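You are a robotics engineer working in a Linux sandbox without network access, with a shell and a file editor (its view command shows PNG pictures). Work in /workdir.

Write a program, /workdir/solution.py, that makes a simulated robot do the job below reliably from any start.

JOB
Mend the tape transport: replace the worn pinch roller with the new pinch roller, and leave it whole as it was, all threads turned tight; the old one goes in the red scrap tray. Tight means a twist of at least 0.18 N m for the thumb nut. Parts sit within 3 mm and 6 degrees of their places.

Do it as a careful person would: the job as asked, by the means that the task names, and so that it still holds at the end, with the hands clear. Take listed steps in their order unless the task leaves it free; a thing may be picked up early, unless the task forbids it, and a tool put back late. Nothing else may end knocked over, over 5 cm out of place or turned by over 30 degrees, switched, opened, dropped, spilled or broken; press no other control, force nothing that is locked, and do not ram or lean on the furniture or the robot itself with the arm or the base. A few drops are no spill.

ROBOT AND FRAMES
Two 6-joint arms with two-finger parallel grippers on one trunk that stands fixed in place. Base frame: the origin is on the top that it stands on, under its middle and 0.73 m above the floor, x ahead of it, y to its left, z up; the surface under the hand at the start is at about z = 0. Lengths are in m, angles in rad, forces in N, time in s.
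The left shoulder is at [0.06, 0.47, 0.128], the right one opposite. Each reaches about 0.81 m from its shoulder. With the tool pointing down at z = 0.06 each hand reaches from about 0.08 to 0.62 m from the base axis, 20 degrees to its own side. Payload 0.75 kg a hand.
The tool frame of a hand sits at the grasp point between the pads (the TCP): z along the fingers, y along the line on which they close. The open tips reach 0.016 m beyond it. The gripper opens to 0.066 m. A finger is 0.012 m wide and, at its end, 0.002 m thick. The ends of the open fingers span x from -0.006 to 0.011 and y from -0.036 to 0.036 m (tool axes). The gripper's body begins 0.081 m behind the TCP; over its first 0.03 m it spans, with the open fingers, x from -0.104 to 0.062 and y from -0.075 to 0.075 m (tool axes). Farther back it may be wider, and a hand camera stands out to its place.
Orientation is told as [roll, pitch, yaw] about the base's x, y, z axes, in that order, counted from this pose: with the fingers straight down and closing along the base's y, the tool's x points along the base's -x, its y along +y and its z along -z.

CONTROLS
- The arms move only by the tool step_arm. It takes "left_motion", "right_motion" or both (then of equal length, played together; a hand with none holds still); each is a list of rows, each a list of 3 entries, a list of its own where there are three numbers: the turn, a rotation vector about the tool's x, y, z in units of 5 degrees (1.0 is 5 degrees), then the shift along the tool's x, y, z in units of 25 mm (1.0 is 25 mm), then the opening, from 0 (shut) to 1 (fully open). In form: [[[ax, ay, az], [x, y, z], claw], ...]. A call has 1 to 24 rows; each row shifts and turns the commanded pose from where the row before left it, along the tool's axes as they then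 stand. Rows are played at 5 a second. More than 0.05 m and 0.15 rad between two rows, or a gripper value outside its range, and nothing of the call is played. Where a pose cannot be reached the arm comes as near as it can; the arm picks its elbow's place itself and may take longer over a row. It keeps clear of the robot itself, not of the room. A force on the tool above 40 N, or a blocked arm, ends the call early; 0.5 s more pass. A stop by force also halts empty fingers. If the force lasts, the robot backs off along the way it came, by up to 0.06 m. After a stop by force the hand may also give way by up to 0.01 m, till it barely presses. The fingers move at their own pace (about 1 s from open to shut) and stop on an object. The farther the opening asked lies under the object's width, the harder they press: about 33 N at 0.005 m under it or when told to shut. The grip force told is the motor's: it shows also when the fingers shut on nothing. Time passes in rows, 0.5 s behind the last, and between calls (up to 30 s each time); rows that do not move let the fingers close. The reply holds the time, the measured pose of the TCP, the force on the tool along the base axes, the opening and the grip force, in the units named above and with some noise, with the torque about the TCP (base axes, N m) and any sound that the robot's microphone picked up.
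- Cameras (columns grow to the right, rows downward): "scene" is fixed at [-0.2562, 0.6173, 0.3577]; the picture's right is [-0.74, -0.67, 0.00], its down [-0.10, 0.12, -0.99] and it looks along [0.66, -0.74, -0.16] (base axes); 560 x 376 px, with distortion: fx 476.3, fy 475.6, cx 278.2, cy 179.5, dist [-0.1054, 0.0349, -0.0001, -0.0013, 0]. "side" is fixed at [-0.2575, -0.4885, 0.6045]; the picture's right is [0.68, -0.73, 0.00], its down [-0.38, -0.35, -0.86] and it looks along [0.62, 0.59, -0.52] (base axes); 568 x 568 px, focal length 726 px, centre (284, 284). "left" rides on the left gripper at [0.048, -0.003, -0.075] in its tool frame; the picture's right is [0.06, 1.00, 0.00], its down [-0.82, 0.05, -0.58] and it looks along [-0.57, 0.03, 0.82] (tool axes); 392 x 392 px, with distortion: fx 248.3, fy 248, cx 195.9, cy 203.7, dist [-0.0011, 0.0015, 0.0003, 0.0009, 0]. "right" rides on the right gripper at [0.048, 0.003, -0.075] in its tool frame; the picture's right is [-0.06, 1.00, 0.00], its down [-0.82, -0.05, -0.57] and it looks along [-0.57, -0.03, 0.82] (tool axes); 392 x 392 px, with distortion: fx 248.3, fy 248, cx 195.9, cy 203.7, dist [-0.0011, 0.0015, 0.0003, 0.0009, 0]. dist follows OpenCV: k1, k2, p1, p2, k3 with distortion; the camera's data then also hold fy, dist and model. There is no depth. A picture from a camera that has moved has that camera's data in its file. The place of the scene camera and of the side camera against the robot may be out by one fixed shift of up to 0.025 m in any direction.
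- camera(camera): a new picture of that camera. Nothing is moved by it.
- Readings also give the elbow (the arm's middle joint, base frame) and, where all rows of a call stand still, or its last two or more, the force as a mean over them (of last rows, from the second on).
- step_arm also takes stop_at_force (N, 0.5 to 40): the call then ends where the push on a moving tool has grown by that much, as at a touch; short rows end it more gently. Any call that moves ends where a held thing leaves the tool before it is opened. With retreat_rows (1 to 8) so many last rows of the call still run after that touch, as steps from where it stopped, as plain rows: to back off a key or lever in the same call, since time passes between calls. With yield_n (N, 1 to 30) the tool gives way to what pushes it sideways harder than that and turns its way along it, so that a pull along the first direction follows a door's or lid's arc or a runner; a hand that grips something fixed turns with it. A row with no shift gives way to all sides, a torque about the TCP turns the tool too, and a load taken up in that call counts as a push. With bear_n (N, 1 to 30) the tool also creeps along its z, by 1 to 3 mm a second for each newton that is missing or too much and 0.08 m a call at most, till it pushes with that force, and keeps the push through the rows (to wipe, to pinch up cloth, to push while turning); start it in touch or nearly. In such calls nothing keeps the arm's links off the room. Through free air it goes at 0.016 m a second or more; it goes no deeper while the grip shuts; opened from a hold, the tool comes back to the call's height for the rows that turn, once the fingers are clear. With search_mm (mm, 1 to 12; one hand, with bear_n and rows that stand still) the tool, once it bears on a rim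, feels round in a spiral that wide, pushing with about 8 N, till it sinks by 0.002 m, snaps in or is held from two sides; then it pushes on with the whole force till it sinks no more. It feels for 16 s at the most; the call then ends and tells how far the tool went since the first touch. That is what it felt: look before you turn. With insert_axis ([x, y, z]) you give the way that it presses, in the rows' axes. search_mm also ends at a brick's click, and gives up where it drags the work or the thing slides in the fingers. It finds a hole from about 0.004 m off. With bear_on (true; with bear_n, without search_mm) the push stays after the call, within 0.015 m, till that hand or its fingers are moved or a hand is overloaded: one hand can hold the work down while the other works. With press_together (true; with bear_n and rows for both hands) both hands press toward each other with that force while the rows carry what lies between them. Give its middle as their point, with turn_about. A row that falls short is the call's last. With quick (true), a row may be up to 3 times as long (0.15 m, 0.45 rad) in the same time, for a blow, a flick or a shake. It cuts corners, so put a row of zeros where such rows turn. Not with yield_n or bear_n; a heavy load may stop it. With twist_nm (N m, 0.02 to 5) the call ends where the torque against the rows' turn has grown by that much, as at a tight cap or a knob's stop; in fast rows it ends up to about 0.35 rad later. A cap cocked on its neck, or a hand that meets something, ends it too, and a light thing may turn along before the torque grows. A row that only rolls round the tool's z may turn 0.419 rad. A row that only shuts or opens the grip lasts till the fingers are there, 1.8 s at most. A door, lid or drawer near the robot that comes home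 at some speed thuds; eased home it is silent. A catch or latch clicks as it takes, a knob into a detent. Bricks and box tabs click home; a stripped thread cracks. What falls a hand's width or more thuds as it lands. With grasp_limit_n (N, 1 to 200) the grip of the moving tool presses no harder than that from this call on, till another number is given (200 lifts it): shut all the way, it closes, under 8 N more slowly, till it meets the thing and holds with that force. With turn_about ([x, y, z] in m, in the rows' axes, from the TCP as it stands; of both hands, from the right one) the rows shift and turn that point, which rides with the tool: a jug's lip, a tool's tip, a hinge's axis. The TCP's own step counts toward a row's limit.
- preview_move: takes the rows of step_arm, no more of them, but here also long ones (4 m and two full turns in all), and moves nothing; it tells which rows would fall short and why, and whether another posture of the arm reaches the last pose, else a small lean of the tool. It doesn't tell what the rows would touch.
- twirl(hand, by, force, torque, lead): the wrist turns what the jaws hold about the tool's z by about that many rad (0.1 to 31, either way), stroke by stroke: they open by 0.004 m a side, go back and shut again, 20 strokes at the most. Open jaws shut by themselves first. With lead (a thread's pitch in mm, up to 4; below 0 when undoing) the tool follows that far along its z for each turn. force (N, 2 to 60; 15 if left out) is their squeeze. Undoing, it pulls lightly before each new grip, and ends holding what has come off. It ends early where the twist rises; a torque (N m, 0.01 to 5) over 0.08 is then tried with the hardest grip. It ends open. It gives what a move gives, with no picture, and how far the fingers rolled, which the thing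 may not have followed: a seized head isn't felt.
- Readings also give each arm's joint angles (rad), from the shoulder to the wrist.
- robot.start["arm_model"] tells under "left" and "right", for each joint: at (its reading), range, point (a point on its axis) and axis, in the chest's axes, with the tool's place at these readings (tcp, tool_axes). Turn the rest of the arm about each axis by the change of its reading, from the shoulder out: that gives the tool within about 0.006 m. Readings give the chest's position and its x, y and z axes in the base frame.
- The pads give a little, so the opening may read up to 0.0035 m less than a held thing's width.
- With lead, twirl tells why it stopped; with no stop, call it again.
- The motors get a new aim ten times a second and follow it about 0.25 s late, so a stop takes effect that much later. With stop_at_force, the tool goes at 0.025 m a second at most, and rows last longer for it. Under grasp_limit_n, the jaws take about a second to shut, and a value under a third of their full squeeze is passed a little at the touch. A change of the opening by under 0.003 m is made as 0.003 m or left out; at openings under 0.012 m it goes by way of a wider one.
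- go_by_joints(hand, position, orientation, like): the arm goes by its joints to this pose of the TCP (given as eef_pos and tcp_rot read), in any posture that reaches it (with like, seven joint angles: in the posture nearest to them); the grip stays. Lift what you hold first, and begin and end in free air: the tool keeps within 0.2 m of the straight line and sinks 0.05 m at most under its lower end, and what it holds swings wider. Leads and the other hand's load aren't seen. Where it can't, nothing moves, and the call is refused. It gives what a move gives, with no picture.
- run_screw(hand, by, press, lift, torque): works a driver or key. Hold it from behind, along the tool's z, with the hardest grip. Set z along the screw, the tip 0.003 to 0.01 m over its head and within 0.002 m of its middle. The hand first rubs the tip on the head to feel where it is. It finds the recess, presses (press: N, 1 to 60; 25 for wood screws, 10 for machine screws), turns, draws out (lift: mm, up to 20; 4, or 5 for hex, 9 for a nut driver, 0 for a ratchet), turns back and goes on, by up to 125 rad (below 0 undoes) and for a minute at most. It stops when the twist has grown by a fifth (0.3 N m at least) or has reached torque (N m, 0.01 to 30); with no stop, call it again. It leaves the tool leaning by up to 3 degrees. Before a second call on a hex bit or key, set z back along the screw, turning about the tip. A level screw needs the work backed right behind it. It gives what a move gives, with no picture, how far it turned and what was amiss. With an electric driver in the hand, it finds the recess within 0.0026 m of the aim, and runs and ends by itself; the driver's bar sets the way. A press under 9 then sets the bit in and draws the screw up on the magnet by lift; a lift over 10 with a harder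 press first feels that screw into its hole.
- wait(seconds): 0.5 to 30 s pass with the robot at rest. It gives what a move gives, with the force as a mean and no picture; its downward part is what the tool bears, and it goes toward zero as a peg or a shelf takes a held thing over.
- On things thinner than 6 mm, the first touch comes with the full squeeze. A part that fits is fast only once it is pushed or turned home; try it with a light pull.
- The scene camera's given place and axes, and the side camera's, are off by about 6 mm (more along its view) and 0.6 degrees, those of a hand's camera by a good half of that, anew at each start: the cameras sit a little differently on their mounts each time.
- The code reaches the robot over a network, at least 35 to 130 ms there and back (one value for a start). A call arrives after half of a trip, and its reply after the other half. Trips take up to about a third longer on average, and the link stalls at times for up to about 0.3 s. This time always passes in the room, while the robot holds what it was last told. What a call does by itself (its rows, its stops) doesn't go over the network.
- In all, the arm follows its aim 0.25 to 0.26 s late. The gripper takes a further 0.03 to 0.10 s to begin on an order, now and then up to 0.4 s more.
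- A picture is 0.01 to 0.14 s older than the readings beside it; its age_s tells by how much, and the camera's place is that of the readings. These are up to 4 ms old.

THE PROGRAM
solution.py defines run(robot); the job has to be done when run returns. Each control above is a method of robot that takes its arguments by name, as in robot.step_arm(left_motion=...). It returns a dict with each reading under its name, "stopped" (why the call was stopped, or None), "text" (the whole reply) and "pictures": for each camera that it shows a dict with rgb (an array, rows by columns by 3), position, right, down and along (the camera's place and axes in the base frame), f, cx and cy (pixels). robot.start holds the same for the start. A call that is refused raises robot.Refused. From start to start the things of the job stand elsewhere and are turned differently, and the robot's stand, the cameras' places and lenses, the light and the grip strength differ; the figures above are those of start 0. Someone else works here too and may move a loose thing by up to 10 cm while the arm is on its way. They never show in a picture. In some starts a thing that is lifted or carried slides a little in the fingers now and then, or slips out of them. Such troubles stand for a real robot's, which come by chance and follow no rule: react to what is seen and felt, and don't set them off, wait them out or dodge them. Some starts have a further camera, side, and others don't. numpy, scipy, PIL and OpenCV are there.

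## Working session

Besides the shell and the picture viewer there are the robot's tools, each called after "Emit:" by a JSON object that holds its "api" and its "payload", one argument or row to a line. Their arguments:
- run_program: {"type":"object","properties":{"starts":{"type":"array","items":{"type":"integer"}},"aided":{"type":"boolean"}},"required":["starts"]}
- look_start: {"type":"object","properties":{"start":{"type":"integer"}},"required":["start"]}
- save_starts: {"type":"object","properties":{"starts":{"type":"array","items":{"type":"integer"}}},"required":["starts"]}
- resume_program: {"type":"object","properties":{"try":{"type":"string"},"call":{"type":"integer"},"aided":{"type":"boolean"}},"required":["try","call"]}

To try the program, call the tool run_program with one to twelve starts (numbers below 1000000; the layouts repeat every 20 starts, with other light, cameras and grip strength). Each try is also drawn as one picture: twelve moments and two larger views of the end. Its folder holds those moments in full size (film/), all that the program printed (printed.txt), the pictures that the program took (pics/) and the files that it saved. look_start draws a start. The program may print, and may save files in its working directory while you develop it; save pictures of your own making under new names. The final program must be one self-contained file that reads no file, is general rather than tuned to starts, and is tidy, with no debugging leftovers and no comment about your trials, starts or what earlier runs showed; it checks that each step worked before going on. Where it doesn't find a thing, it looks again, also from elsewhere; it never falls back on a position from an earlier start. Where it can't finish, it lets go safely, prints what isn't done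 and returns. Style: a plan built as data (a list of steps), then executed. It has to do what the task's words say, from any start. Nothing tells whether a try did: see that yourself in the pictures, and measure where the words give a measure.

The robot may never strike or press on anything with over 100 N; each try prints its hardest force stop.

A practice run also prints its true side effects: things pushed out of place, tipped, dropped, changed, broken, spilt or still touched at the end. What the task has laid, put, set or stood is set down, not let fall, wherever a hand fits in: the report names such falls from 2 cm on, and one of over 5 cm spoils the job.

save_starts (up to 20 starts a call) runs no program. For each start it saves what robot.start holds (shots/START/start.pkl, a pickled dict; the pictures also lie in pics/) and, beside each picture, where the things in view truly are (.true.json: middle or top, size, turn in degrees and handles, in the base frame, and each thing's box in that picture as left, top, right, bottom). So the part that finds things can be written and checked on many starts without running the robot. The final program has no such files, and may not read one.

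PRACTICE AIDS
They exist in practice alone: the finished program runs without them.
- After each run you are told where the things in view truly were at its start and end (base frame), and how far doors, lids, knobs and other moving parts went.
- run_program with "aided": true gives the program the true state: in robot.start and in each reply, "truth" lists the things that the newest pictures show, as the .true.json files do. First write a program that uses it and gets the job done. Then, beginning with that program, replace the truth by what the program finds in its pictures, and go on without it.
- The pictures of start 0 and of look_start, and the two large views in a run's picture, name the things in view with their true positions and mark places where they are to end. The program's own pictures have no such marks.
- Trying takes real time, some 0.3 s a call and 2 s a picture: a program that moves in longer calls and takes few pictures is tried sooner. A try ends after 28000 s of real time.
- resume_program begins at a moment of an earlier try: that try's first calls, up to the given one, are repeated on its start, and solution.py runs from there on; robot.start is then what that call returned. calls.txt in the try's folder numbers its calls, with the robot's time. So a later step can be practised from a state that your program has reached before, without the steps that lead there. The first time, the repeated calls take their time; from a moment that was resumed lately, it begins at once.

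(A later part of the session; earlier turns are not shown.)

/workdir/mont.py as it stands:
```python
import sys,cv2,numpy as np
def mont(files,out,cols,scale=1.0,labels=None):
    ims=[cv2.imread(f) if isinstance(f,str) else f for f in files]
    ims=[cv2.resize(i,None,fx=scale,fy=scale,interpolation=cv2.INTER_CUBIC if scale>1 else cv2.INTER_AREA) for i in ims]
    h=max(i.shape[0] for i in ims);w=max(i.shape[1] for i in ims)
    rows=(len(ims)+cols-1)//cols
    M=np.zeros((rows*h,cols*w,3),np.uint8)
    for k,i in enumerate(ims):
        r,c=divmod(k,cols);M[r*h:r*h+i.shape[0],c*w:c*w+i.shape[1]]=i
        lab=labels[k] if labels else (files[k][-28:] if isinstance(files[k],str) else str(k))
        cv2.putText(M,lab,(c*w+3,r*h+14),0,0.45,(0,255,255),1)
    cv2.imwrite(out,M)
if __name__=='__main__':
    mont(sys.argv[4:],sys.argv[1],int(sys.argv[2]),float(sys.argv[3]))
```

```bash
cd /workdir && cat src/d_world.py
```

```text
# ---------------------------------------------------------------- the things

BOARD_TOP, DECK_TOP, STUD_TOP, POST_STEP, POST_TOP, TRAY_FLOOR = 0.009, 0.045, 0.122, 0.065, 0.071, 0.004
STUDS = {"left": (0.0, 0.082), "right": (0.0, -0.082)}
POST = (-0.014, -0.028)
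ROLLER_HEIGHT = 0.0163
WIDE = (20, 12, 7, 4, 3)
SIGHT = -0.47


class Part(Body):
    """A part that slides onto upright pins of the deck.

    `seat` is its place there, `entries` the heights at which it meets the pins and their steps,
    `width` what the grip reads on it, and `tips` how high above its underside the fingertips take it.
    The fingers open to its `span` to pass it. It is `gauged` once it has been seen in their grip, and
    `fallen` from a fall till it is taken up again.
    """

    def __init__(self, name, shapes, tint, seat, entries, width, tips=0.003):
        super().__init__(name, shapes, tint)
        self.seat, self.entries, self.width, self.tips = level(*seat), entries, width, tips
        self.holes = np.array([(0, 0, 0)] if self.round else [(*stud, 0) for stud in STUDS.values()])
        self.span, self.turns_out = min(FULL_OPENING, width + 0.013), 0.0
        self.gauged = self.fallen = False

    def lying(self, quarters, yaw=0.0):
        """Its pose on a floor at the origin, tipped over by so many quarter turns."""
        height = (self.centre[2], self.radius, self.height - self.centre[2])[abs(quarters)]
        return level(0, 0, height, yaw) @ pitched(quarters * np.pi / 2) @ pose(-self.centre)

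    def attitudes(self):
        """The poses in which it may be found on a floor. A plain ring is the same either way up."""
        if self.untouched or not self.astray:
            return [self.lying(0)]
        if len(self.shapes) == 1:
            return [self.lying(0)] + [self.lying(1, yaw) for yaw in AROUND[AROUND < 0]]
        return [self.lying(0), self.lying(2)] + [self.lying(1, yaw) for yaw in AROUND]


def make_deck():
    shapes = [Box(0, 0, 0.1493, 0.239, 0.011, 0.0447, 0.006),
              Box(0.015, 0.030, 0.016, 0.058, DECK_TOP, 0.060, drawn=False),
              Disc(0.009, POST[1], 0.003, DECK_TOP, 0.072, drawn=False),
              Disc(*POST, 0.004, DECK_TOP, POST_STEP, drawn=False),
              Disc(*POST, 0.0025, POST_STEP, POST_TOP, drawn=False)]
    for side in (-1, 1):
        shapes += [Disc(0.0527, side * 0.085, 0.0181, DECK_TOP, 0.0505),
                   Disc(0.0527, side * 0.085, 0.004, 0.0505, 0.063, drawn=False),
                   Disc(0.065, side * 0.110, 0.0032, DECK_TOP, 0.046),
                   Disc(-0.065, side * 0.110, 0.0032, DECK_TOP, 0.046)]
    for stud in STUDS.values():
        shapes += [Disc(*stud, 0.0107, DECK_TOP, 0.052),
                   Disc(*stud, 0.007, 0.052, 0.076, drawn=False),
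                   Disc(*stud, 0.011, 0.076, 0.081),
                   Disc(*stud, 0.003, 0.081, STUD_TOP)]
    return Body("tape transport", shapes)


def make_tray():
    walls = [Box(side * 0.039, 0, 0.003, 0.081, 0, 0.021, drawn=False) for side in (-1, 1)]
    walls += [Box(0, side * 0.039, 0.081, 0.003, 0, 0.021, drawn=False) for side in (-1, 1)]
    floor = Box(0, 0, 0.08, 0.08, 0, TRAY_FLOOR, drawn=False)
    return Body("scrap tray", [floor, Rim(0, 0, 0.082, 0.082, 0.001, 0.0215, 0.004)] + walls, (0.88, 0.17, -0.2))


def make_parts():
    def holes(top):
        return [Disc(*stud, 0.0038, top - 0.001, top) for stud in STUDS.values()]

    cover = [Box(0, 0, 0.0557, 0.2075, 0, 0.0124)] + holes(0.0124)
    shield = [Box(0, 0, 0.0514, 0.2, 0, 0.0043), Box(0, 0, 0.0074, 0.0695, 0.0043, 0.0147, 0.01)] + holes(0.0043)
    cap = [Disc(0, 0, 0.012, 0, 0.0093, (0.0027,)), Disc(0, 0, 0.0105, 0.0093, 0.011)]
    roller = [Disc(0, 0, 0.017, 0, ROLLER_HEIGHT, (0.0087,))]
    nut = [Disc(0, 0, 0.01365, 0.0044, 0.0144, (0.0031,)), Disc(0, 0, 0.007, 0, 0.0044, (0.0031,))]
    spacer = [Disc(0, 0, 0.0091, 0, 0.0142, (0.0036,))]
    parts = [Part("cover", cover, (-0.1, 0.21, 1.0), (0, 0, 0.099), [STUD_TOP], 0.055),
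             Part("shield", shield, (0.33, -0.27, 0.3), (0, 0, 0.081), [STUD_TOP], 0.0074, 0.0065),
             Part("cap", cap, (-0.07, 0.12, 1.0), (*POST, POST_STEP), [POST_TOP], 0.023, 0.0025),
             Part("worn roller", roller, (0.07, 0.0, 0.5), (*POST, 0.048), [POST_TOP, POST_STEP], 0.0328),
             Part("new roller", roller, (-0.08, 0.24, -0.65), (*POST, 0.048), [POST_TOP, POST_STEP], 0.0325)]
    for side, stud in STUDS.items():
        parts += [Part(f"{side} nut", nut, (0.22, -0.65, 0.6), (*stud, 0.111), [STUD_TOP], 0.0269),
                  Part(f"{side} spacer", spacer, (-0.79, 0.95, 0.0), (*stud, 0.085), [STUD_TOP], 0.0168)]
    return {part.name: part for part in parts}


class World:
    """What is believed about the arms and the things, kept up to date from the pictures.

    `doubt` is the covariance of the left arm's errors, the right arm's, and the poses of board and deck.
    `phantoms` are places where a lost part seemed to lie but was not seen from a second side.
    """

    BLOCKS = {"left": slice(0, 24), "right": slice(24, 48)}
    REMAINDERS = {"left": slice(18, 24), "right": slice(42, 48)}
    FIXED, DECK = slice(48, 60), slice(54, 60)

    def __init__(self, arms):
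        self.arms, self.last_seen, self.phantoms = arms, {}, []
        self.board = Body("board", [Box(0, 0, 0.32, 0.66, 0, BOARD_TOP, 0.012)])
        self.deck, self.tray, self.parts = make_deck(), make_tray(), make_parts()
        for part in self.parts.values():
            if part.name != "new roller":
                part.carrier, part.local = self.deck, part.seat
        robot = [Disc(0, 0, 0.058, 0, 0.09), Disc(0, 0, 0.04, 0.09, 0.5)]
        for arm in arms.values():
            robot += [Disc(*arm.pivots[0, :2], 0.11, 0, 0.08), Disc(*arm.pivots[0, :2], 0.075, 0.08, 0.2)]
        self.fixtures = [Body("table and robot", [Box(0, 0, 3, 3, -0.1, 0), *robot]),
                         Body("leaflet", [Box(0.28, 0, 0.21, 0.44, 0, 0.27)])]
        self.fixtures[1].carrier = self.board
        self.doubt = block_diag(*[arm.first_doubt() for arm in arms.values()], np.zeros((12, 12)))

    def bodies(self, but=None):
        things = [thing for thing in (self.tray, *self.parts.values()) if thing.carrier is not None]
        return [self.board, self.deck] + [thing for thing in things if not thing.astray and thing is not but]

    def held_by(self, arm):
        return next((part for part in self.parts.values() if part.carrier is arm), None)

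    def loosen(self, block, doubt):
        self.doubt[block, block] += doubt

    def shake_deck(self, shift):
        """Allows for the deck having slid about this far on the board."""
        self.loosen(self.DECK, spread((shift, shift, 0), (0, 0, 8 * shift)))

    # the camera against board and deck

    def forget_remainder(self, arm):
        """The arm's local error fades as it moves away from where it last looked."""
        gone = norm(difference(arm.frame, self.last_seen.get(arm.side, arm.frame)) * np.repeat([1, 0.1], 3))
        keep, fade = 0.9 * np.exp(-gone / 0.1), np.ones(60)
        fade[self.REMAINDERS[arm.side]] = keep
        arm.errors[18:] *= keep
        self.doubt *= np.outer(fade, fade)
        self.loosen(self.REMAINDERS[arm.side], (1 - keep ** 2) * WANDER)
        self.last_seen[arm.side] = arm.frame

    def slope(self, arm):
        slope = np.zeros((18, 60))
        slope[:6, self.BLOCKS[arm.side]], slope[6:, self.FIXED] = arm.camera_slope(), np.eye(12)
        return slope

    def fit_scene(self, view, arm, tries, reaches=WIDE[1:]):
        """Fits camera, board and deck together."""
        whole = [self.deck] + [part for part in self.parts.values() if part.carrier is self.deck and part.untouched]
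        others = [body for body in self.bodies()[1:] if body not in whole]
        slope = self.slope(arm)
        return view.search([[self.board], whole], others, slope @ self.doubt @ slope.T, tries, reaches)

    @staticmethod
    def misses_deck(fit):
        on_deck = fit.hits[fit.owners == 2]
        return len(on_deck) >= 30 and on_deck.mean() <= 0.6

    def convincing(self, fit):
        return fit.hits.sum() >= 20 and fit.support > 0.6 and not self.misses_deck(fit)

    def learn(self, view, arm, fit):
        slope = self.slope(arm)
        before = slope @ self.doubt @ slope.T
        gain = self.doubt @ slope.T @ inv(before)
        self.doubt = self.doubt - gain @ (before - fit.covariance) @ gain.T
        self.doubt = (self.doubt + self.doubt.T) / 2
        for _ in range(3):
            now = arm.frame @ arm.mount, self.board.frame, self.deck.frame
            change = gain @ np.concatenate([difference(*pair) for pair in zip(fit.frames, now)])
            for side, block in self.BLOCKS.items():
                self.arms[side].errors += change[block]
            for body, shift in zip((self.board, self.deck), change[self.FIXED].reshape(2, 6)):
                body.put(nudged(body.frame, shift))
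        view.camera = arm.frame @ arm.mount

    def look(self, arm):
        """Takes a picture and learns from it. The view is `puzzling` if the deck is not where it should be."""
        self.forget_remainder(arm)
        self.shake_deck(0.0002)
        view = arm.picture()
        fit = self.fit_scene(view, arm, 1 if arm.acquainted else 20)
        if not self.convincing(fit) and len(fit.hits) >= 30:
            doubt = self.doubt.copy()
            self.shake_deck(0.006)
            self.loosen(self.REMAINDERS[arm.side], 9 * WANDER)
            wider = self.fit_scene(view, arm, 20, WIDE)
            if self.convincing(wider):
                fit = wider
            else:
                self.doubt = doubt
        view.puzzling = self.misses_deck(fit)
        if self.convincing(fit):
            self.learn(view, arm, fit)
            arm.acquainted = True
        points = carry(self.board.frame, self.board.top_points((0.3, 0.5, 0.7, 0.9)))
        colour = view.colour(points, self.bodies()[1:])
        arm.board_colour = view.board_colour = arm.board_colour if colour is None else colour
        return view

    def find_deck(self, view, arm, with_board):
        """Searches a whole picture for the deck, alone or in the middle of its board. Returns whether it is there."""
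        movers, faces = [self.deck], [(self.deck.face, DECK_TOP)]
        if with_board:
            cover = self.parts["cover"]
            movers.append(self.board)
            faces += [(self.board.face, BOARD_TOP), (cover.face, cover.seat[2, 3] + cover.height)]
            together = np.kron(np.ones((2, 2)), spread((0.015, 0.015, 0.001), (0.002, 0.002, 0.06)))
            apart = block_diag(STILL, spread((0.001, 0.001, 1e-4), (0.001, 0.001, 0.005)))
            self.doubt[self.FIXED, self.FIXED] = together + apart
        else:
            self.shake_deck(0.006)
        known, fits = self.deck.frame, []
        for x, y, yaw in view.sweep(faces, (0.35, 0), 0.5, np.radians(np.arange(-60, 61, 5)), 0.004, 1.5)[:6]:
            for body in movers:
                body.put(level(x, y, known[2, 3], yaw))
            fits.append((self.fit_scene(view, arm, 4, WIDE), self.deck.frame))
        fit, frame = max(fits, key=lambda pair: pair[0].merit, default=(None, None))
        found = fit is not None and fit.support > 0.7 and fit.hits[fit.owners == 2].sum() >= 100
        for body in movers:
            body.put(frame if found else known)
        if found:
            self.learn(view, arm, fit)
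        return found

    # single things

    def floors(self, thing):
        """The bodies that the thing could lie on, with the heights of their tops over the table."""
        flat = [body for body in self.bodies(thing) if not body.round and body.carrier not in self.arms.values()]
        return [(body, (inv(self.board.frame) @ body.frame)[2, 3] + body.shapes[0].top) for body in flat]

    def floor_under(self, thing, point):
        """Height over the table of what the thing would lie on at this point."""
        def is_over(body):
            return np.all(np.abs(carry(inv(body.frame), point)[:2]) < body.shapes[0].high[:2])

        return max([top for body, top in self.floors(thing) if is_over(body)], default=0.0)

    def is_on_pins(self, thing, frame):
        if thing is self.tray:
            return False
        local = inv(self.deck.frame @ thing.seat) @ frame
        return local[2, 2] > 0.95 and np.abs(carry(local, thing.holes) - thing.holes)[:, :2].max() < 0.003

    def seat_doubt(self, part):
        turns = (0.01, 0.01, 0.001) if part.round else (0.04, 0.01, 0.006)
        return spread((0.0006, 0.0006, 0.005), turns, self.deck.frame)

    def guesses(self, view, thing, centre, span, floor, perch):
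        """Poses at which the picture's edges suggest the thing, this far above a floor of that height."""
        height = self.board.frame[2, 3] + floor + perch
        if not thing.round:
            yaws = yaw_of(thing.frame) + np.radians(np.arange(-90, 90, 5))
            places = view.sweep([(thing.face, height + thing.face.top)], centre, span, yaws, 0.003, 1.0)
            return [level(x, y, height, yaw) for x, y, yaw in places]
        steps = np.arange(0.02 - span, span, 0.04)
        corners = np.array([(x, y, 0) for x in (-0.02, 0.02) for y in (-0.02, 0.02)])
        tiles = [np.array([centre[0] + x, centre[1] + y, height]) for x in steps for y in steps]
        tiles = [tile for tile in tiles if view.shows(view.project(tile + corners)).any()
                 and any(abs(self.floor_under(thing, point) - floor) < 0.002 for point in tile + corners)]
        attitudes = thing.attitudes()[:1 if perch else None]
        return view.scan(thing, [pose(tile) @ attitude for tile in tiles for attitude in attitudes], 0.021)

    def ways_to_lie(self, thing, frame, floor):
        """The poses, each with its doubt, in which a thing seen like this can rest at that level."""
        centre, ways = carry(frame, thing.centre), []
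        turns = (0.06, 0.06, 0.1) if tilt_of(frame) > 1 else (0.004, 0.004, 0.001 if thing.round else 0.08)
        if abs(self.floor_under(thing, centre) - floor) < 0.002:
            ways.append((frame, spread((0.004, 0.004, 0.0006), turns)))
        place = carry(inv(self.board.frame), centre)[:2]
        beyond = np.abs(place) - self.board.face.high[:2]
        if thing.round and tilt_of(frame) < 0.1 and floor == BOARD_TOP and -0.008 < beyond.max() < thing.radius:
            outward = self.board.frame[:3, :2] @ (np.sign(place) * (beyond == beyond.max()))
            hinge, lean = np.cross((0, 0, 1), outward), np.arcsin(min(0.8, BOARD_TOP / (1.3 * thing.radius)))
            leaning = nudged(frame @ pose(thing.centre), np.r_[0, 0, -0.002, hinge * lean]) @ pose(-thing.centre)
            ways.append((leaning, spread((0.004, 0.004, 0.0015), 0.1 * np.abs(hinge) + (0.03, 0.03, 0.001))))
        return ways

    def could_be(self, view, thing, frame):
        """Whether there is room for the thing at this pose, and the colour there is the thing's."""
        others = self.bodies(thing)
        inside = carry(frame, thing.top_points((0, 0.3, 0.6)) * (1, 1, 0) + thing.centre)
        if any(body.distance(inside).min() < -0.001 for body in others[2 * self.is_on_pins(thing, frame):]):
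            return False
        if thing.astray and any(norm(inside[0] - phantom) < 0.008 for phantom in self.phantoms):
            return False
        points = thing.top_points((0.7, 0.85))
        colour = view.colour(carry(frame, points if frame[2, 2] > 0.7 else points * (1, 1, 0) + thing.centre), others)
        if colour is None or view.board_colour is None:
            return colour is not None
        ratio = np.log((colour + 3) / (view.board_colour + 3))
        miss = min(norm(ratio[[0, 2]] - ratio[1] - depth * np.array(thing.tint[:2])) for depth in (1, 1.5, 2))
        return miss < 0.55 and ratio[1] < thing.tint[2]

    def plausible(self, view, thing, fits, support):
        """The poses of those fits that show the thing, best first."""
        fits = sorted((fit for fit in fits if fit.shows(support)), key=lambda fit: -fit.merit)
        return [fit.frames[1] for fit in fits if self.could_be(view, thing, fit.frames[1])]

    def adopt(self, thing, frames):
        """Takes over the first of these poses. Returns whether there is one."""
        if frames:
            thing.put(frames[0], self.deck if self.is_on_pins(thing, frames[0]) else self.board)
        return bool(frames)

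    def refit(self, view, thing):
        """Looks for a loose thing just where it is thought to lie."""
        lean = 0.03 if tilt_of(inv(self.board.frame) @ thing.frame) > 0.1 else 0.003
        swing = 0.001 if thing.round and tilt_of(thing.frame) < 1 else 0.05
        doubt = spread((0.004, 0.004, 0.0005), (lean, lean, swing))
        fit = view.locate(thing, self.bodies(thing), doubt, 2)
        frames = fit.frames[1:]
        if not fit.shows(0.75):
            fit = view.locate(thing, self.bodies(thing), doubt, 12)
            unmoved = norm(difference(fit.frames[1], thing.frame)[:3]) < 0.0015
            frames = self.plausible(view, thing, [fit], 0.45 if unmoved else 0.58)
        return bool(frames) and not self.has_slid(view, thing, fit, doubt) and self.adopt(thing, frames)

    def has_slid(self, view, thing, fit, doubt):
        """Whether a thing with straight edges is seen better farther along them than where this fit has it."""
        if thing.round or fit.support > 0.95:
            return False
        slides = [distance * way for distance in np.linspace(-0.1, 0.1, 21) for way in np.eye(3)[:2]]
        best = max((self.try_at(view, thing, thing.frame @ pose(slide), doubt, 1) for slide in slides),
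                   key=lambda other: other.merit)
        return best.shows(fit.support + 0.05) and norm(difference(best.frames[1], fit.frames[1])[:3]) > 0.005

    def try_at(self, view, thing, frame, doubt, tries):
        """A fit of the thing that begins at this pose."""
        known = thing.local
        thing.put(frame, thing.carrier)
        fit, thing.local = view.locate(thing, self.bodies(thing), doubt, tries), known
        return fit

    def sightings(self, view, thing, centre, span, support=0.72):
        """Poses at which the picture shows a loose thing, within the span of a point of the base frame."""
        fallen, tries = thing.astray and not thing.untouched, 3 if thing.round else 10
        levels, fits, askew = {(0.0, 0.0), (BOARD_TOP, 0.0)}, [], []
        if thing.name == "cap":
            levels |= {(floor, ROLLER_HEIGHT) for floor, _ in levels}
        if not thing.untouched:
            levels |= {(round(top, 3), 0.0) for _, top in self.floors(thing)}
            fits.append(self.try_at(view, thing, self.deck.frame @ thing.seat, self.seat_doubt(thing), tries))
        for floor, perch in sorted(levels):
            guesses = self.guesses(view, thing, centre, span, floor, perch)[:150]
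            ways = (way for guess in guesses for way in self.ways_to_lie(thing, guess, floor))
            ways = list(islice((way for way in ways if self.could_be(view, thing, way[0])), 12 if fallen else 6))
            fits += [self.try_at(view, thing, *way, tries) for way in ways]
            askew += [(frame, doubt + spread(0.003 if thing.round else 0.012, 0.15)) for frame, doubt in ways[:2]]
        if fallen and max(fits, key=lambda fit: fit.merit).support < 0.88:
            fits += [self.try_at(view, thing, *way, tries) for way in askew]
        return self.plausible(view, thing, fits, support)

    def find(self, view, thing, centre, span):
        return self.adopt(thing, self.sightings(view, thing, centre, span))

    def agree(self, views, thing):
        """Takes over the pose near a sighting that the views show best together, if at least two of them show it."""
        centre, trials = carry(thing.frame, thing.centre), []
        frames = [frame for view in views for frame in self.sightings(view, thing, centre, 0.04, 0.6)[:6]]
        for frame in [thing.frame] + frames:
            fits = [self.try_at(view, thing, frame, spread(0.001, 0.015), 1) for view in views]
            if sum(fit.shows(0.62) for fit in fits) >= 2 and np.concatenate([fit.hits for fit in fits]).mean() > 0.7:
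                trials.append((sum(fit.merit for fit in fits), frame))
        return self.adopt(thing, [frame for _, frame in sorted(trials, key=lambda pair: -pair[0])])

    def refit_held(self, view, arm, part):
        """Measures how the part sits in the fingers. Returns whether it was seen there.

        A small part's depth is seen poorly, so it is measured anew only when the part has shifted in the picture.
        """
        if part.round and part.gauged:
            across_sight = spread((0.001, 0.0003, 0.0001), 0.002, arm.frame @ pitched(SIGHT))
            fit = view.locate(part, self.bodies(part), across_sight)
            if fit.support > 0.7 and norm(difference(fit.frames[1], part.frame)[:3]) < 0.0008:
                part.put(pose(fit.frames[1][:3, 3], part.frame[:3, :3]), arm)
                return True
        for slide, swing, tries, support in ((0.0015, 0.01 if part.round else 0.03, 2, 0.8), (0.005, 0.2, 40, 0.6)):
            doubt = spread((slide, 0.0003, slide), (0.004, swing, 0.001 if part.round else 0.006), arm.frame)
            fit = view.locate(part, self.bodies(part), doubt, tries)
            if fit.support > support and fit.hits.sum() >= 14:
                part.put(fit.frames[1], arm)
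                part.gauged = True
                return True
        return False

    def gap_to_seat(self, view, part):
        """How far above its seat a part on the pins is seen, or None where it is not seen."""
        part.carrier, part.local = self.deck, part.seat
        fit = view.locate(part, self.bodies(part), self.seat_doubt(part), 12)
        if fit.support < 0.58 or fit.hits.sum() < 14:
            return None
        return carry(inv(part.frame) @ fit.frames[1], part.holes)[:, 2].max()
```

```bash
cd /workdir && sed -n 295,490p src/e_job.py
```

```text
        self.travel(arm, backed(part.frame @ grasp, clear), part.span)
        self.steer(arm, lambda: backed(part.frame @ grasp, clear), 0.001, 0.004, part)
        self.move(arm, (part.frame @ grasp, 0.04))
        self.steer(arm, lambda: part.frame @ grasp, 0.0007, 0.0012)

    def close_on(self, arm, part):
        """Shuts the fingers on the part, which they centre between them."""
        local = inv(arm.frame) @ part.frame
        arm.play([0.0], touching=True)
        if abs(arm.opening - part.width) > 0.002:
            raise Trouble(f"the fingers missed the {part.name}")
        local[1, 3] -= carry(local, part.centre)[1]
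        part.carrier, part.local = arm, local
        part.untouched = part.gauged = part.fallen = False

    def draw(self, arm, distance, most_force):
        """Draws a held part straight up in short steps, harder while it sticks. Returns whether it came."""
        start, force, risen = arm.frame, 0.0, 0.0
        while risen < distance and force <= most_force:
            arm.play([arm.reach(raised(start, risen + 0.004))] * 2, touching=True, force=force)
            self.check_hold(arm)
            before, risen = risen, arm.frame[2, 3] - start[2, 3]
            force += 2.5 * (risen - before < 0.0015)
        arm.play([arm.joints], touching=True)
        self.world.shake_deck(0.001)
        return risen >= distance

    def lift(self, arm, part, from_pins):
        """Lifts a gripped part clear and makes sure that it has come along."""
        goal = backed(arm.frame, 0.025 + 0.015 * tilt_of(arm.frame))
        if from_pins:
            goal = raised(arm.frame, max(0.005, part.entries[0] + 0.012 - self.height_of(part)))
        self.move(arm, (goal, 0.03))
        if not self.look(arm).shows_load:
            raise Trouble(f"the {part.name} is not seen in the fingers")

    def take(self, arm, part):
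        on_pins = part.carrier is self.deck
        self.surround(arm, part)
        self.close_on(arm, part)
        if on_pins and not self.draw(arm, 0.005, 12):
            part.carrier, part.local = self.deck, part.seat
            raise Trouble(f"the {part.name} does not come off")
        self.lift(arm, part, on_pins)

    def let_go(self, arm, part, carrier):
        """Opens the fingers and draws them back, till the part is well in view."""
        part.put(part.frame, carrier)
        arm.play([arm.joints, part.span], touching=True)
        start = arm.frame
        self.move(arm, (raised(start, 0.016), 0.05), (raised(start, 0.04), 0.1))

    def best_spin(self, arm, part, place):
        """The cost and the best of the tool's turns for laying a held part here, with a toppled one's next grasp."""
        quarters = way_down(part)[0]

        def cost(spin):
            next_grasp = self.best_grasp(arm, part, place @ part.lying(-quarters, spin))[0] if quarters else 0
            return self.effort(arm, tool_to_lay(part, place, spin), part.span, part) + next_grasp

        return min((cost(spin), spin) for spin in (AROUND[::1 + abs(quarters)] if part.round else (0, np.pi)))

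    def set_down(self, arm, part, place, watch=None):
        """Sets the held part down on a floor at place(), as nearly upright as the tool can lean."""
        def aim(height):
            return raised(tool_to_lay(part, place(), spin), height)

        _, spin = self.best_spin(arm, part, place())
        hover = 0.03 if watch else 0.014
        self.travel(arm, aim(hover))
        self.steer(arm, lambda: aim(hover), 0.002, 0.004, watch)
        self.move(arm, (aim(0.005), 0.04), (aim(-0.001), 0.02), touching=True)
        quarters, lean = way_down(part)
        lying = place() @ part.lying(-quarters, spin)
        lying[:2, 3] += (carry(part.frame, part.centre) - carry(lying, part.centre))[:2]
        self.let_go(arm, part, self.board)
        part.put(lying, self.board)
        if lean or not self.world.refit(self.look(arm), part):
            part.astray = True
            self.spot(part)

    def free_places(self, part, arms):
        """Places on the board, in its frame, with what they cost in crowding and in reach for these arms."""
        if part.round:
            places = [level(x, y, BOARD_TOP) for x in (-0.128, 0.12) for y in np.linspace(-0.3, 0.3, 61)]
        else:
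            places = [level(0.015, side * y, BOARD_TOP, np.pi / 2) for side in (-1, 1) for y in (0.285, 0.19)]
        others = [body for body in self.world.bodies(part)[1:] if body.carrier is not part]

        def cost(place):
            frame = self.board.frame @ place
            points = carry(frame, part.top_points((0.5, 1)) * (1, 1, 0.5))
            gaps = [body.distance(points).min() for body in others]
            crowding = sum(max(0, (0.03 if body.round else 0.018) - gap) for body, gap in zip(others, gaps))
            stretch = max(arm.stretch(frame) for arm in arms)
            shared = len(self.arms_for(frame)) > len(arms)
            awkward = 100 * (stretch > REACH) + 5 * (stretch < 0.25) + abs(stretch - 0.31)
            return 1000 * crowding + awkward + 0.5 * shared + 2 * (place[0, 3] > 0.1)

        return sorted(((cost(place), place) for place in places), key=lambda pair: pair[0])

    def park(self, arm, part, *other_arms):
        """Sets a held part down on the board, within reach of the other arms too. A leaning tool needs more room."""
        places = self.free_places(part, {arm, *other_arms})
        places = places[:48:4] if any(way_down(part)) else places[:1]
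        _, place = min(places, key=lambda pair: pair[0] + self.best_spin(arm, part, self.board.frame @ pair[1])[0])
        self.set_down(arm, part, lambda: self.board.frame @ place)

    def fetch(self, part, *further):
        """Gets the part into a hand, which it returns."""
        if not self.holder_of(part):
            if part.carrier is self.board:
                self.spot(part, *further)
            self.take(self.arm_for(part.frame, *further), part)
        return self.holder_of(part)

    def bring(self, part, goal):
        """Gets the part well into a hand that reaches the goal, by way of the board where need be."""
        for _ in range(6):
            arm = self.fetch(part, goal)
            if arm not in self.arms_for(goal):
                self.park(arm, part, *self.arms.values())
            elif sits_well(part):
                return arm
            else:
                self.park(arm, part)
        raise Trouble(f"the {part.name} cannot be gripped well")

    # putting on

    def height_of(self, part):
        """Height of the part's highest hole, in the deck's frame."""
        return carry(inv(self.deck.frame) @ part.frame, part.holes)[:, 2].max()

    def enter(self, arm, part):
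        """Gets a held part onto its pins. Returns the tool's pose for each height of the part.

        It is poised on the arc on which the shoulder alone lowers it, so that no other joint can lead it astray.
        """
        def cost(spin):
            tool = self.deck.frame @ part.seat @ level(0, 0, 0, spin) @ inv(part.local)
            return self.effort(arm, tool, part.span, part)

        def aim(height, probe=(0, 0)):
            return self.deck.frame @ level(*(part.seat[:2, 3] + probe), height, spin) @ inv(part.local)

        def poised(probe):
            height = np.clip(self.height_of(part), top + 0.003, top + 0.007)
            return arm.true_pose(arm.dipped(entry - height, arm.reach(aim(entry, probe))))[0]

        top, entry = part.entries[0], part.entries[-1]
        spin = min(AROUND if part.round else [0], key=cost)
        self.travel(arm, aim(top + 0.018))
        self.look_at_deck(arm)
        self.move(arm, (poised((0, 0)), 0.025), touching=True)
        for probe in PROBES:
            self.steer(arm, lambda: poised(probe), 0.0004 if part.round else 0.0006, 0.002)
            for _ in range(3):
                before = self.height_of(part)
                self.dip(arm, before - entry + 0.006)
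                self.look_at_deck(arm)
                height = self.height_of(part)
                if height < entry - 0.0027:
                    return aim
                aside = norm((inv(self.deck.frame @ part.seat) @ part.frame)[:2, 3]) > 0.0012
                if height > before - 0.0005 or aside and min(abs(height - step) for step in part.entries) < 0.001:
                    break
            self.dip(arm, self.height_of(part) - top - 0.007)
            if not sits_well(part, 0.0025):
                break
        raise Trouble(f"the {part.name} does not go on")

    def dip(self, arm, depth):
        """Lowers the hand slowly by the shoulder alone; a depth below zero raises it."""
        count = int(abs(depth) / 0.003) + 1
        arm.play([arm.dipped(depth * min(1, step / count)) for step in range(1, count + 2)], touching=True)
        self.check_hold(arm)
        self.world.shake_deck(0.0005)

    def lower(self, arm, part, aim):
        """Slides a held part down its pins, easing it where it jams."""
        seat, jams = part.seat[2, 3], 0
        while self.height_of(part) > seat + 0.003 and jams < 3:
            before = self.height_of(part)
            self.move(arm, (aim(max(before - 0.016, seat - 0.003)), 0.025), touching=True)
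            self.world.shake_deck(0.0005)
            self.look_at_deck(arm)
            if self.height_of(part) > max(before - 0.006, seat + 0.003):
                jams += 1
                self.move(arm, (aim(self.height_of(part) + 0.002), 0.02), touching=True)

    def has_snapped(self):
        return any("snap" in sound for sound in self.sounds)

    def press(self, arm, part):
        """Presses on a part with the shut fingers, harder and harder till it snaps home."""
```

```bash
cd /workdir && cat src/c_arm.py; ls; ls -d *023_start124* */023_start124* 2>/dev/null
```

```text
# ---------------------------------------------------------------- arms

JOINTS = [0, 1, 3, 4, 5, 6]
FULL_OPENING = 0.066
DEAD_BAND = np.array([0.003, 0.0155, 0.0077, 0.003, 0.005, 0.003])
SHOULDER = np.eye(6)[1]
STIFFNESS = np.array([43, 265, 227, 10.4, 37, 10.4])
WRIST_LIMIT, HAND_LENGTH, FULL_STRETCH = 3.0, 0.2, 0.596
WANDER = spread(0.0007, 0.003)


class Arm:
    """One arm with soft joints, steered in the base frame.

    Its `errors` are learnt from its pictures: offsets of the joints, of the tool and of the arm's
    foot, and a remainder that holds only near the present pose.
    """

    def __init__(self, robot, side, sounds):
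        self.robot, self.side, self.sounds = robot, side, sounds
        start = robot.start
        model = start["arm_model"][side]
        chest = pose(start["chest position"], np.array(start["chest axes"], float).T)
        self.zero = np.array(model["at"])[JOINTS]
        self.limits = np.array(model["range"])[JOINTS]
        self.axes = np.array(model["axis"])[JOINTS] @ chest[:3, :3].T
        self.axes /= norm(self.axes, axis=1, keepdims=True)
        self.pivots = carry(chest, np.array(model["point"])[JOINTS])
        self.home = chest @ pose(model["tcp"], turn(turn_vector(np.array(model["tool_axes"]).T)))
        self.roll_sense = np.sign(self.axes[5] @ self.home[:3, 2])
        self.note(start)
        self.told_mount = self.mount = inv(self.told) @ View(start["pictures"][side]).camera
        self.errors, self.strain = np.zeros(24), -self.slack(self.joints)[0]
        self.acquainted, self.board_colour = False, None
        self.claw = min(1.0, self.opening / FULL_OPENING)

    # kinematics

    def forward(self, joints):
        """The tool's pose and its Jacobian, as the robot reckons them."""
        frame, axes, pivots = np.eye(4), [], []
        for axis, pivot, angle in zip(self.axes, self.pivots, joints - self.zero):
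            axes.append(frame[:3, :3] @ axis)
            pivots.append(carry(frame, pivot))
            rotation = turn(axis * angle)
            frame = frame @ pose(pivot - rotation @ pivot, rotation)
        frame = frame @ self.home
        return frame, np.c_[np.cross(axes, frame[:3, 3] - pivots), axes].T

    def true_pose(self, joints, errors=None):
        """The same with the errors allowed for."""
        errors = self.errors if errors is None else errors
        frame, jacobian = self.forward(joints + errors[:6])
        foot, tool = nudged(np.eye(4), errors[12:18]), nudged(np.eye(4), errors[6:12])
        return nudged(foot @ frame @ tool, errors[18:]), jacobian

    @staticmethod
    def solve(model, goal, joints):
        """Joints at which model(joints) is the goal, and whether they were found."""
        for _ in range(40):
            frame, jacobian = model(joints)
            miss = difference(goal, frame)
            if np.abs(miss).max() < 1e-5:
                return joints, True
            step = np.linalg.solve(jacobian.T @ jacobian + 1e-5 * np.eye(6), jacobian.T @ miss)
            joints = joints + step * min(1, 0.3 / np.abs(step).max())
        return joints, False

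    def slack(self, joints):
        """How far the joints' aims have to lead them against gravity, and how much farther to move them."""
        out = norm(self.forward(joints)[0][:2, 3] - self.pivots[1, :2]) - 0.33
        return -0.06 * out * SHOULDER, DEAD_BAND + 0.028 * out * SHOULDER

    @property
    def frame(self):
        return self.true_pose(self.joints)[0]

    @property
    def wrist(self):
        return -self.roll_sense * self.joints[5]

    # readings

    def note(self, reply):
        text = reply.get("text", "")
        self.hindrance = reply.get("stopped") or ("out of reach" if "out of reach" in text else "")
        self.sounds += [line for line in text.splitlines() if "heard" in line]
        axes = Rotation.from_euler("xyz", reply[self.side + "_tcp_rot"]).as_matrix() @ DOWN
        self.told = pose(reply[self.side + "_eef_pos"], axes)
        self.joints = self.solve(self.forward, self.told, np.array(reply[self.side + "_joint angles"])[JOINTS])[0]
        self.opening, self.torque = reply[self.side + "_gripper_width"], reply[self.side + "_torque"][2]

    def first_doubt(self):
        """Covariance of the errors before any picture."""
        joints = 0.03 ** 2 * np.eye(6)
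        shift = self.forward(self.joints)[1][:3]
        gain = joints @ shift.T @ inv(shift @ joints @ shift.T + 0.007 ** 2 * np.eye(3))
        return block_diag(joints - gain @ shift @ joints, spread(0.0004, 0.006), spread(0.0015, 0.003), WANDER)

    def picture(self):
        view = View(self.robot.camera(camera=self.side)["pictures"][self.side])
        joints = self.solve(self.forward, view.camera @ inv(self.told_mount), self.joints)[0]
        self.joints, self.strain = joints, self.strain + self.joints - joints
        if self.mount is self.told_mount and self.opening > FULL_OPENING - 0.002:
            self.find_fingers(view)
        view.camera = self.frame @ self.mount
        view.hide_fingers(self.mount, self.opening)
        return view

    def find_fingers(self, view):
        """Measures where the camera truly sits against the fingertips."""
        view.camera = self.told_mount
        fit = view.search([[Fingers(self.opening)]], [], block_diag(spread(0.003, 1e-5), STILL), 6, dark_to_light=True)
        if fit.support > 0.8:
            self.mount = fit.frames[0]

    def camera_slope(self):
        """How the camera's pose changes with each of the errors."""
        camera = self.frame @ self.mount
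        return np.stack([difference(self.true_pose(self.joints, self.errors + 1e-5 * e)[0] @ self.mount, camera)
                         for e in np.eye(24)], 1) / 1e-5

    # motion

    def send(self, rows, **options):
        """Plays the rows. Returns whether nothing hindered them."""
        for first in range(0, len(rows), 24):
            try:
                self.note(self.robot.step_arm(**{self.side + "_motion": rows[first:first + 24]}, **options))
            except self.robot.Refused as refusal:
                raise Trouble(f"a move was refused: {refusal}") from refusal
            if self.hindrance:
                self.strain = -self.slack(self.joints)[0]
                return False
        return True

    def play(self, track, touching=False, force=0.0, boldness=1.0, **options):
        """Leads the joints through the track, pushing each through its dead band first.

        The track holds joint angles, and plain numbers where the opening is to change. With a force the
        hand also bears up (or down, below zero) on its way. Returns whether it was played to its end.
        """
        began = last = self.joints
        sag, band = self.slack(last)
        asked, rows = self.forward(last + sag + self.strain)[0], []
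        strain, moving = np.clip(self.strain, -band, band), np.zeros(6)
        bend = self.true_pose(self.joints)[1][2] * force / STIFFNESS * (0, 1, 1, 0, 0, 0)
        for entry in [last] * bool(norm(strain - self.strain) > 0.003 and not force) + list(track):
            if np.isscalar(entry):
                self.claw = float(np.clip(entry / FULL_OPENING, 0, 1))
                rows.append([[0, 0, 0], [0, 0, 0], self.claw])
                continue
            way = entry - last
            if way[5] and not way[:5].any():
                shift, angle = np.zeros(3), np.array([0, 0, way[5] * self.roll_sense])
                goal, parts = asked @ pose(axes=turn(angle)), abs(way[5]) / 0.415
            else:
                (sag, band), push = self.slack(entry), np.clip(np.abs(way) / 0.001, 0, 1)
                strain = strain + boldness * push * (np.sign(way) * band - strain)
                moving = np.where(push > 0.5, np.sign(way), moving)
                goal = self.forward(entry + sag + strain + bend)[0]
                step = inv(asked) @ goal
                shift, angle = step[:3, 3], turn_vector(step[:3, :3])
                parts = max(norm(shift) / 0.049, norm(angle) / 0.148, np.abs(way[1:3]).max() / 0.075)
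            parts = max(1, int(np.ceil(parts)))
            rows += [[(np.degrees(angle / parts) / 5).tolist(),
                      (turn(-angle * i / parts) @ shift / parts / 0.025).tolist(), self.claw] for i in range(parts)]
            asked, last = goal, entry
        if not self.send(rows, **options):
            return False
        sag, band = self.slack(self.joints)
        self.strain = self.solve(self.forward, asked, last)[0] - self.joints - sag
        if not touching:
            slid = (np.abs(self.joints - began) > 0.002) & (moving != 0)
            self.strain = np.where(slid, moving * band, np.clip(self.strain, -band, band))
        return True

    def reach(self, goal, near=None):
        """Joints that put the tool at the goal."""
        joints, reached = self.solve(self.true_pose, goal, self.joints if near is None else near)
        if not reached:
            raise Trouble(f"the {self.side} arm cannot reach {goal[:3, 3].round(3)}")
        return joints

    def can_take(self, goal):
        """Whether the joints have room for this pose."""
        if abs(self.wrist_for(goal)) > WRIST_LIMIT - 0.2:
            return False
        if tilt_of(goal) < 0.2:
            return True
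        joints, reached = self.solve(self.true_pose, goal, self.rolled(self.wrist_for(goal)))
        room = np.minimum(joints - self.limits[:, 0], self.limits[:, 1] - joints)
        return reached and joints[4] > 0.35 and room.min() > 0.2

    def stretch(self, frame):
        """Distance from the shoulder to the wrist when the fingers work on something at this place."""
        return norm(frame[:3, 3] + (0, 0, HAND_LENGTH + 0.035) - self.pivots[1])

    def drawn_in(self, goal):
        """The goal, moved level toward the shoulder as far as it lies out of reach."""
        offset = goal[:3, 3] - HAND_LENGTH * goal[:3, 2] - self.pivots[1]
        share = np.sqrt(max(FULL_STRETCH ** 2 - offset[2] ** 2, 0.01)) / norm(offset[:2])
        return nudged(goal, np.r_[offset[:2] * min(0, share - 1), np.zeros(4)])

    def bearing(self, frame):
        x, y = frame[:2, 3] - self.pivots[0, :2]
        return np.arctan2(y, x)

    def wrist_for(self, goal):
        """The wrist's angle at the goal, counted anticlockwise from above."""
        return wrapped(self.wrist + yaw_of(goal) - yaw_of(self.frame) - self.bearing(goal) + self.bearing(self.frame))

    def track(self, legs):
        """Joints, row by row, along straight legs given as (tool pose, speed)."""
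        frame, joints, track = self.frame, self.joints, []
        for goal, speed in legs:
            goal = self.drawn_in(goal)
            shift, swing = goal[:3, 3] - frame[:3, 3], wrapped(yaw_of(goal) - yaw_of(frame))
            wrist = swing - self.roll_sense * joints[5] - self.bearing(goal) + self.bearing(frame)
            swing += wrapped(wrist) - wrist
            lean = turn_vector(turn((0, 0, -swing)) @ goal[:3, :3] @ frame[:3, :3].T)
            count = max(1, int(np.ceil(max(norm(shift) / (0.2 * speed), (abs(swing) + norm(lean)) / 0.135))))
            steps = np.ones(count) if count < 3 else np.r_[0.5, np.ones(count - 1), 0.4, 0.1]
            for part in np.cumsum(steps) / steps.sum():
                axes = turn((0, 0, part * swing)) @ turn(part * lean) @ frame[:3, :3]
                joints = self.reach(pose(frame[:3, 3] + part * shift, axes), joints)
                joints[5] = np.clip(joints[5], -WRIST_LIMIT, WRIST_LIMIT)
                track.append(joints)
            frame = goal
        return track

    def move(self, *legs, opening=None, **options):
        if opening is not None:
            self.claw = float(np.clip(opening / FULL_OPENING, 0, 1))
        track = self.track(legs)
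        return self.play(track + track[-1:], **options)

    def settle(self, goal, within, height_within=0.0015, point=(0, 0, 0), lever=0.03):
        """Trims a point of the tool onto its goal, mostly with the joints that stick least.

        The lever is how far from that point a turn about the upright matters.
        """
        weights = np.array([1, 1, within / height_within, 0.04, 0.04, 1.5 * lever])
        for attempt in range(max(5, round(0.005 / within))):
            frame, jacobian = self.true_pose(self.joints)
            miss = difference(goal @ pose(point), frame @ pose(point))
            if (norm(miss[:2]) < within and abs(miss[2]) < height_within and norm(miss[3:5]) < 0.025
                    and abs(miss[5]) * lever < within):
                return
            jacobian[:3] += np.cross(jacobian[3:].T, frame[:3, :3] @ point).T
            options = []
            for used in ([0, 4, 5], [0, 1, 4, 5], [0, 1, 2, 3, 4, 5]):
                step = np.zeros(6)
                step[used] = np.linalg.lstsq(weights[:, None] * jacobian[:, used], weights * miss, rcond=None)[0]
                options.append((norm(weights * (miss - jacobian @ step)) + 0.6 * within * len(used), step))
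            step = min(options, key=lambda option: option[0])[1]
            if not self.play([self.joints + 0.9 * step], boldness=0.9 ** (attempt % 5)):
                return

    def dipped(self, depth, joints=None):
        """The joints with the shoulder alone turned so that the tool sinks by this depth."""
        joints = self.joints if joints is None else joints
        return joints - SHOULDER * depth / self.true_pose(joints)[1][2, 1]

    def rolled(self, angle, joints=None):
        """The joints with the wrist alone set to this angle."""
        return np.r_[(self.joints if joints is None else joints)[:5], -self.roll_sense * angle]

    def twist(self, angle):
        """Turns the wrist's aim clockwise by a small angle, on top of what it bears already."""
        before = self.joints[5]
        if self.send([[[0, 0, np.degrees(angle) / 5], [0, 0, 0], self.claw], [[0, 0, 0], [0, 0, 0], self.claw]]):
            self.strain[5] += self.roll_sense * angle - (self.joints[5] - before)

__pycache__
an1.py
an2.py
an3.py
an4.py
an5.py
an6.py
an7.py
an8.py
an_dip.py
an_enter.py
an_enter2.py
an_j.py
an_j2.py
an_slide.py
an_thread.py
an_thread2.py
an_tight.py
an_tight2.py
an_tight3.py
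an_tight4.py
an_tight5.py
an_tight6.py
build.sh
cand021.py
cand023.py
core.py
data
dev.py
dump.py
ed.py
exp006.py
fake.py
final019.py
final021.py
gaps.py
harness.py
inject.py
job.py
lg.sh
mont.py
pic.py
pic2.py
pics
rect.py
replay.py
runs
shots
sim.py
solution.py
src
src013
src014
src015
src016
src017
src019
src021
src023
start0
stub022.py
t.sh
t_agree.py
t_calib.py
t_cap.py
t_col.py
t_col2.py
t_col3.py
t_data.py
t_dbg.py
t_find.py
t_gap.py
t_hand.py
t_lost.py
t_replay.py
t_shift.py
t_show.py
t_snap.py
t_v1.py
t_v2.py
tools.py
v
viewfit.py
vis0.py
runs/023_start124
```

```bash
cd /workdir && ls runs/023_start124 | head -20; sed -n 360,410p runs/023_start124/calls.txt | cut -c1-260; cat runs/023_start124/printed.txt | head -30; cat pic2.py
```

```text
calls.txt
film
film.png
pics
printed.txt
solution.py
360 564.9 s step_arm
361 566.5 s step_arm
362 566.7 s camera
363 571.5 s step_arm
364 571.7 s camera
365 573.2 s step_arm
366 573.4 s camera
367 574.3 s step_arm
368 575.2 s step_arm
369 576.0 s step_arm
370 577.9 s step_arm
371 578.0 s camera
372 579.2 s step_arm
373 581.7 s step_arm
374 581.8 s camera
375 587.0 s step_arm
376 587.2 s camera
377 589.1 s step_arm
378 589.3 s camera
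379 590.5 s step_arm
380 591.3 s step_arm
381 592.2 s step_arm
382 593.0 s step_arm
383 593.9 s step_arm
384 594.8 s step_arm
385 595.8 s step_arm
386 596.7 s step_arm
387 597.5 s step_arm
388 599.4 s step_arm
389 599.5 s camera
390 600.9 s step_arm
391 602.6 s step_arm
392 602.7 s camera
393 604.2 s step_arm
394 604.3 s camera
395 605.7 s step_arm
396 606.5 s step_arm
397 607.5 s step_arm
398 608.3 s step_arm
399 608.5 s camera
400 611.0 s step_arm
401 612.3 s step_arm
402 613.4 s step_arm
403 615.4 s step_arm
404 620.6 s step_arm
405 626.1 s step_arm
406 627.1 s step_arm
407 627.3 s camera
408 628.8 s step_arm
409 629.0 s camera
410 630.0 s step_arm
The new pinch roller is in, the transport is whole and the worn roller lies in the scrap tray.
"python3 pic2.py RUN cols scale t0 t1 [every]: the program's own pictures between two robot times"
import sys,glob,cv2,numpy as np,os
from mont import mont
run,cols,k,t0,t1=sys.argv[1],int(sys.argv[2]),float(sys.argv[3]),float(sys.argv[4]),float(sys.argv[5]);ev=int(sys.argv[6]) if len(sys.argv)>6 else 1
C=[l.split() for l in open('runs/%s/calls.txt'%run) if l[0].isdigit()];C=[c for c in C if c[3]=='camera']
P=[p for p in sorted(glob.glob('runs/%s/pics/*.png'%run),key=lambda p:int(os.path.basename(p).split('_')[0])) if not os.path.basename(p).startswith('000')]
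print(len(C),len(P));ims=[];lab=[]
for c,p in [x for x in zip(C,P) if t0<=float(x[0][1])<=t1][::ev]:
    ims.append(np.uint8(255*(cv2.imread(p)[::-1,::-1]/255.)**.75));lab.append('%s t%s'%(os.path.basename(p)[:5],c[1]))
mont(ims,'v/a.png',cols,k,lab)
```

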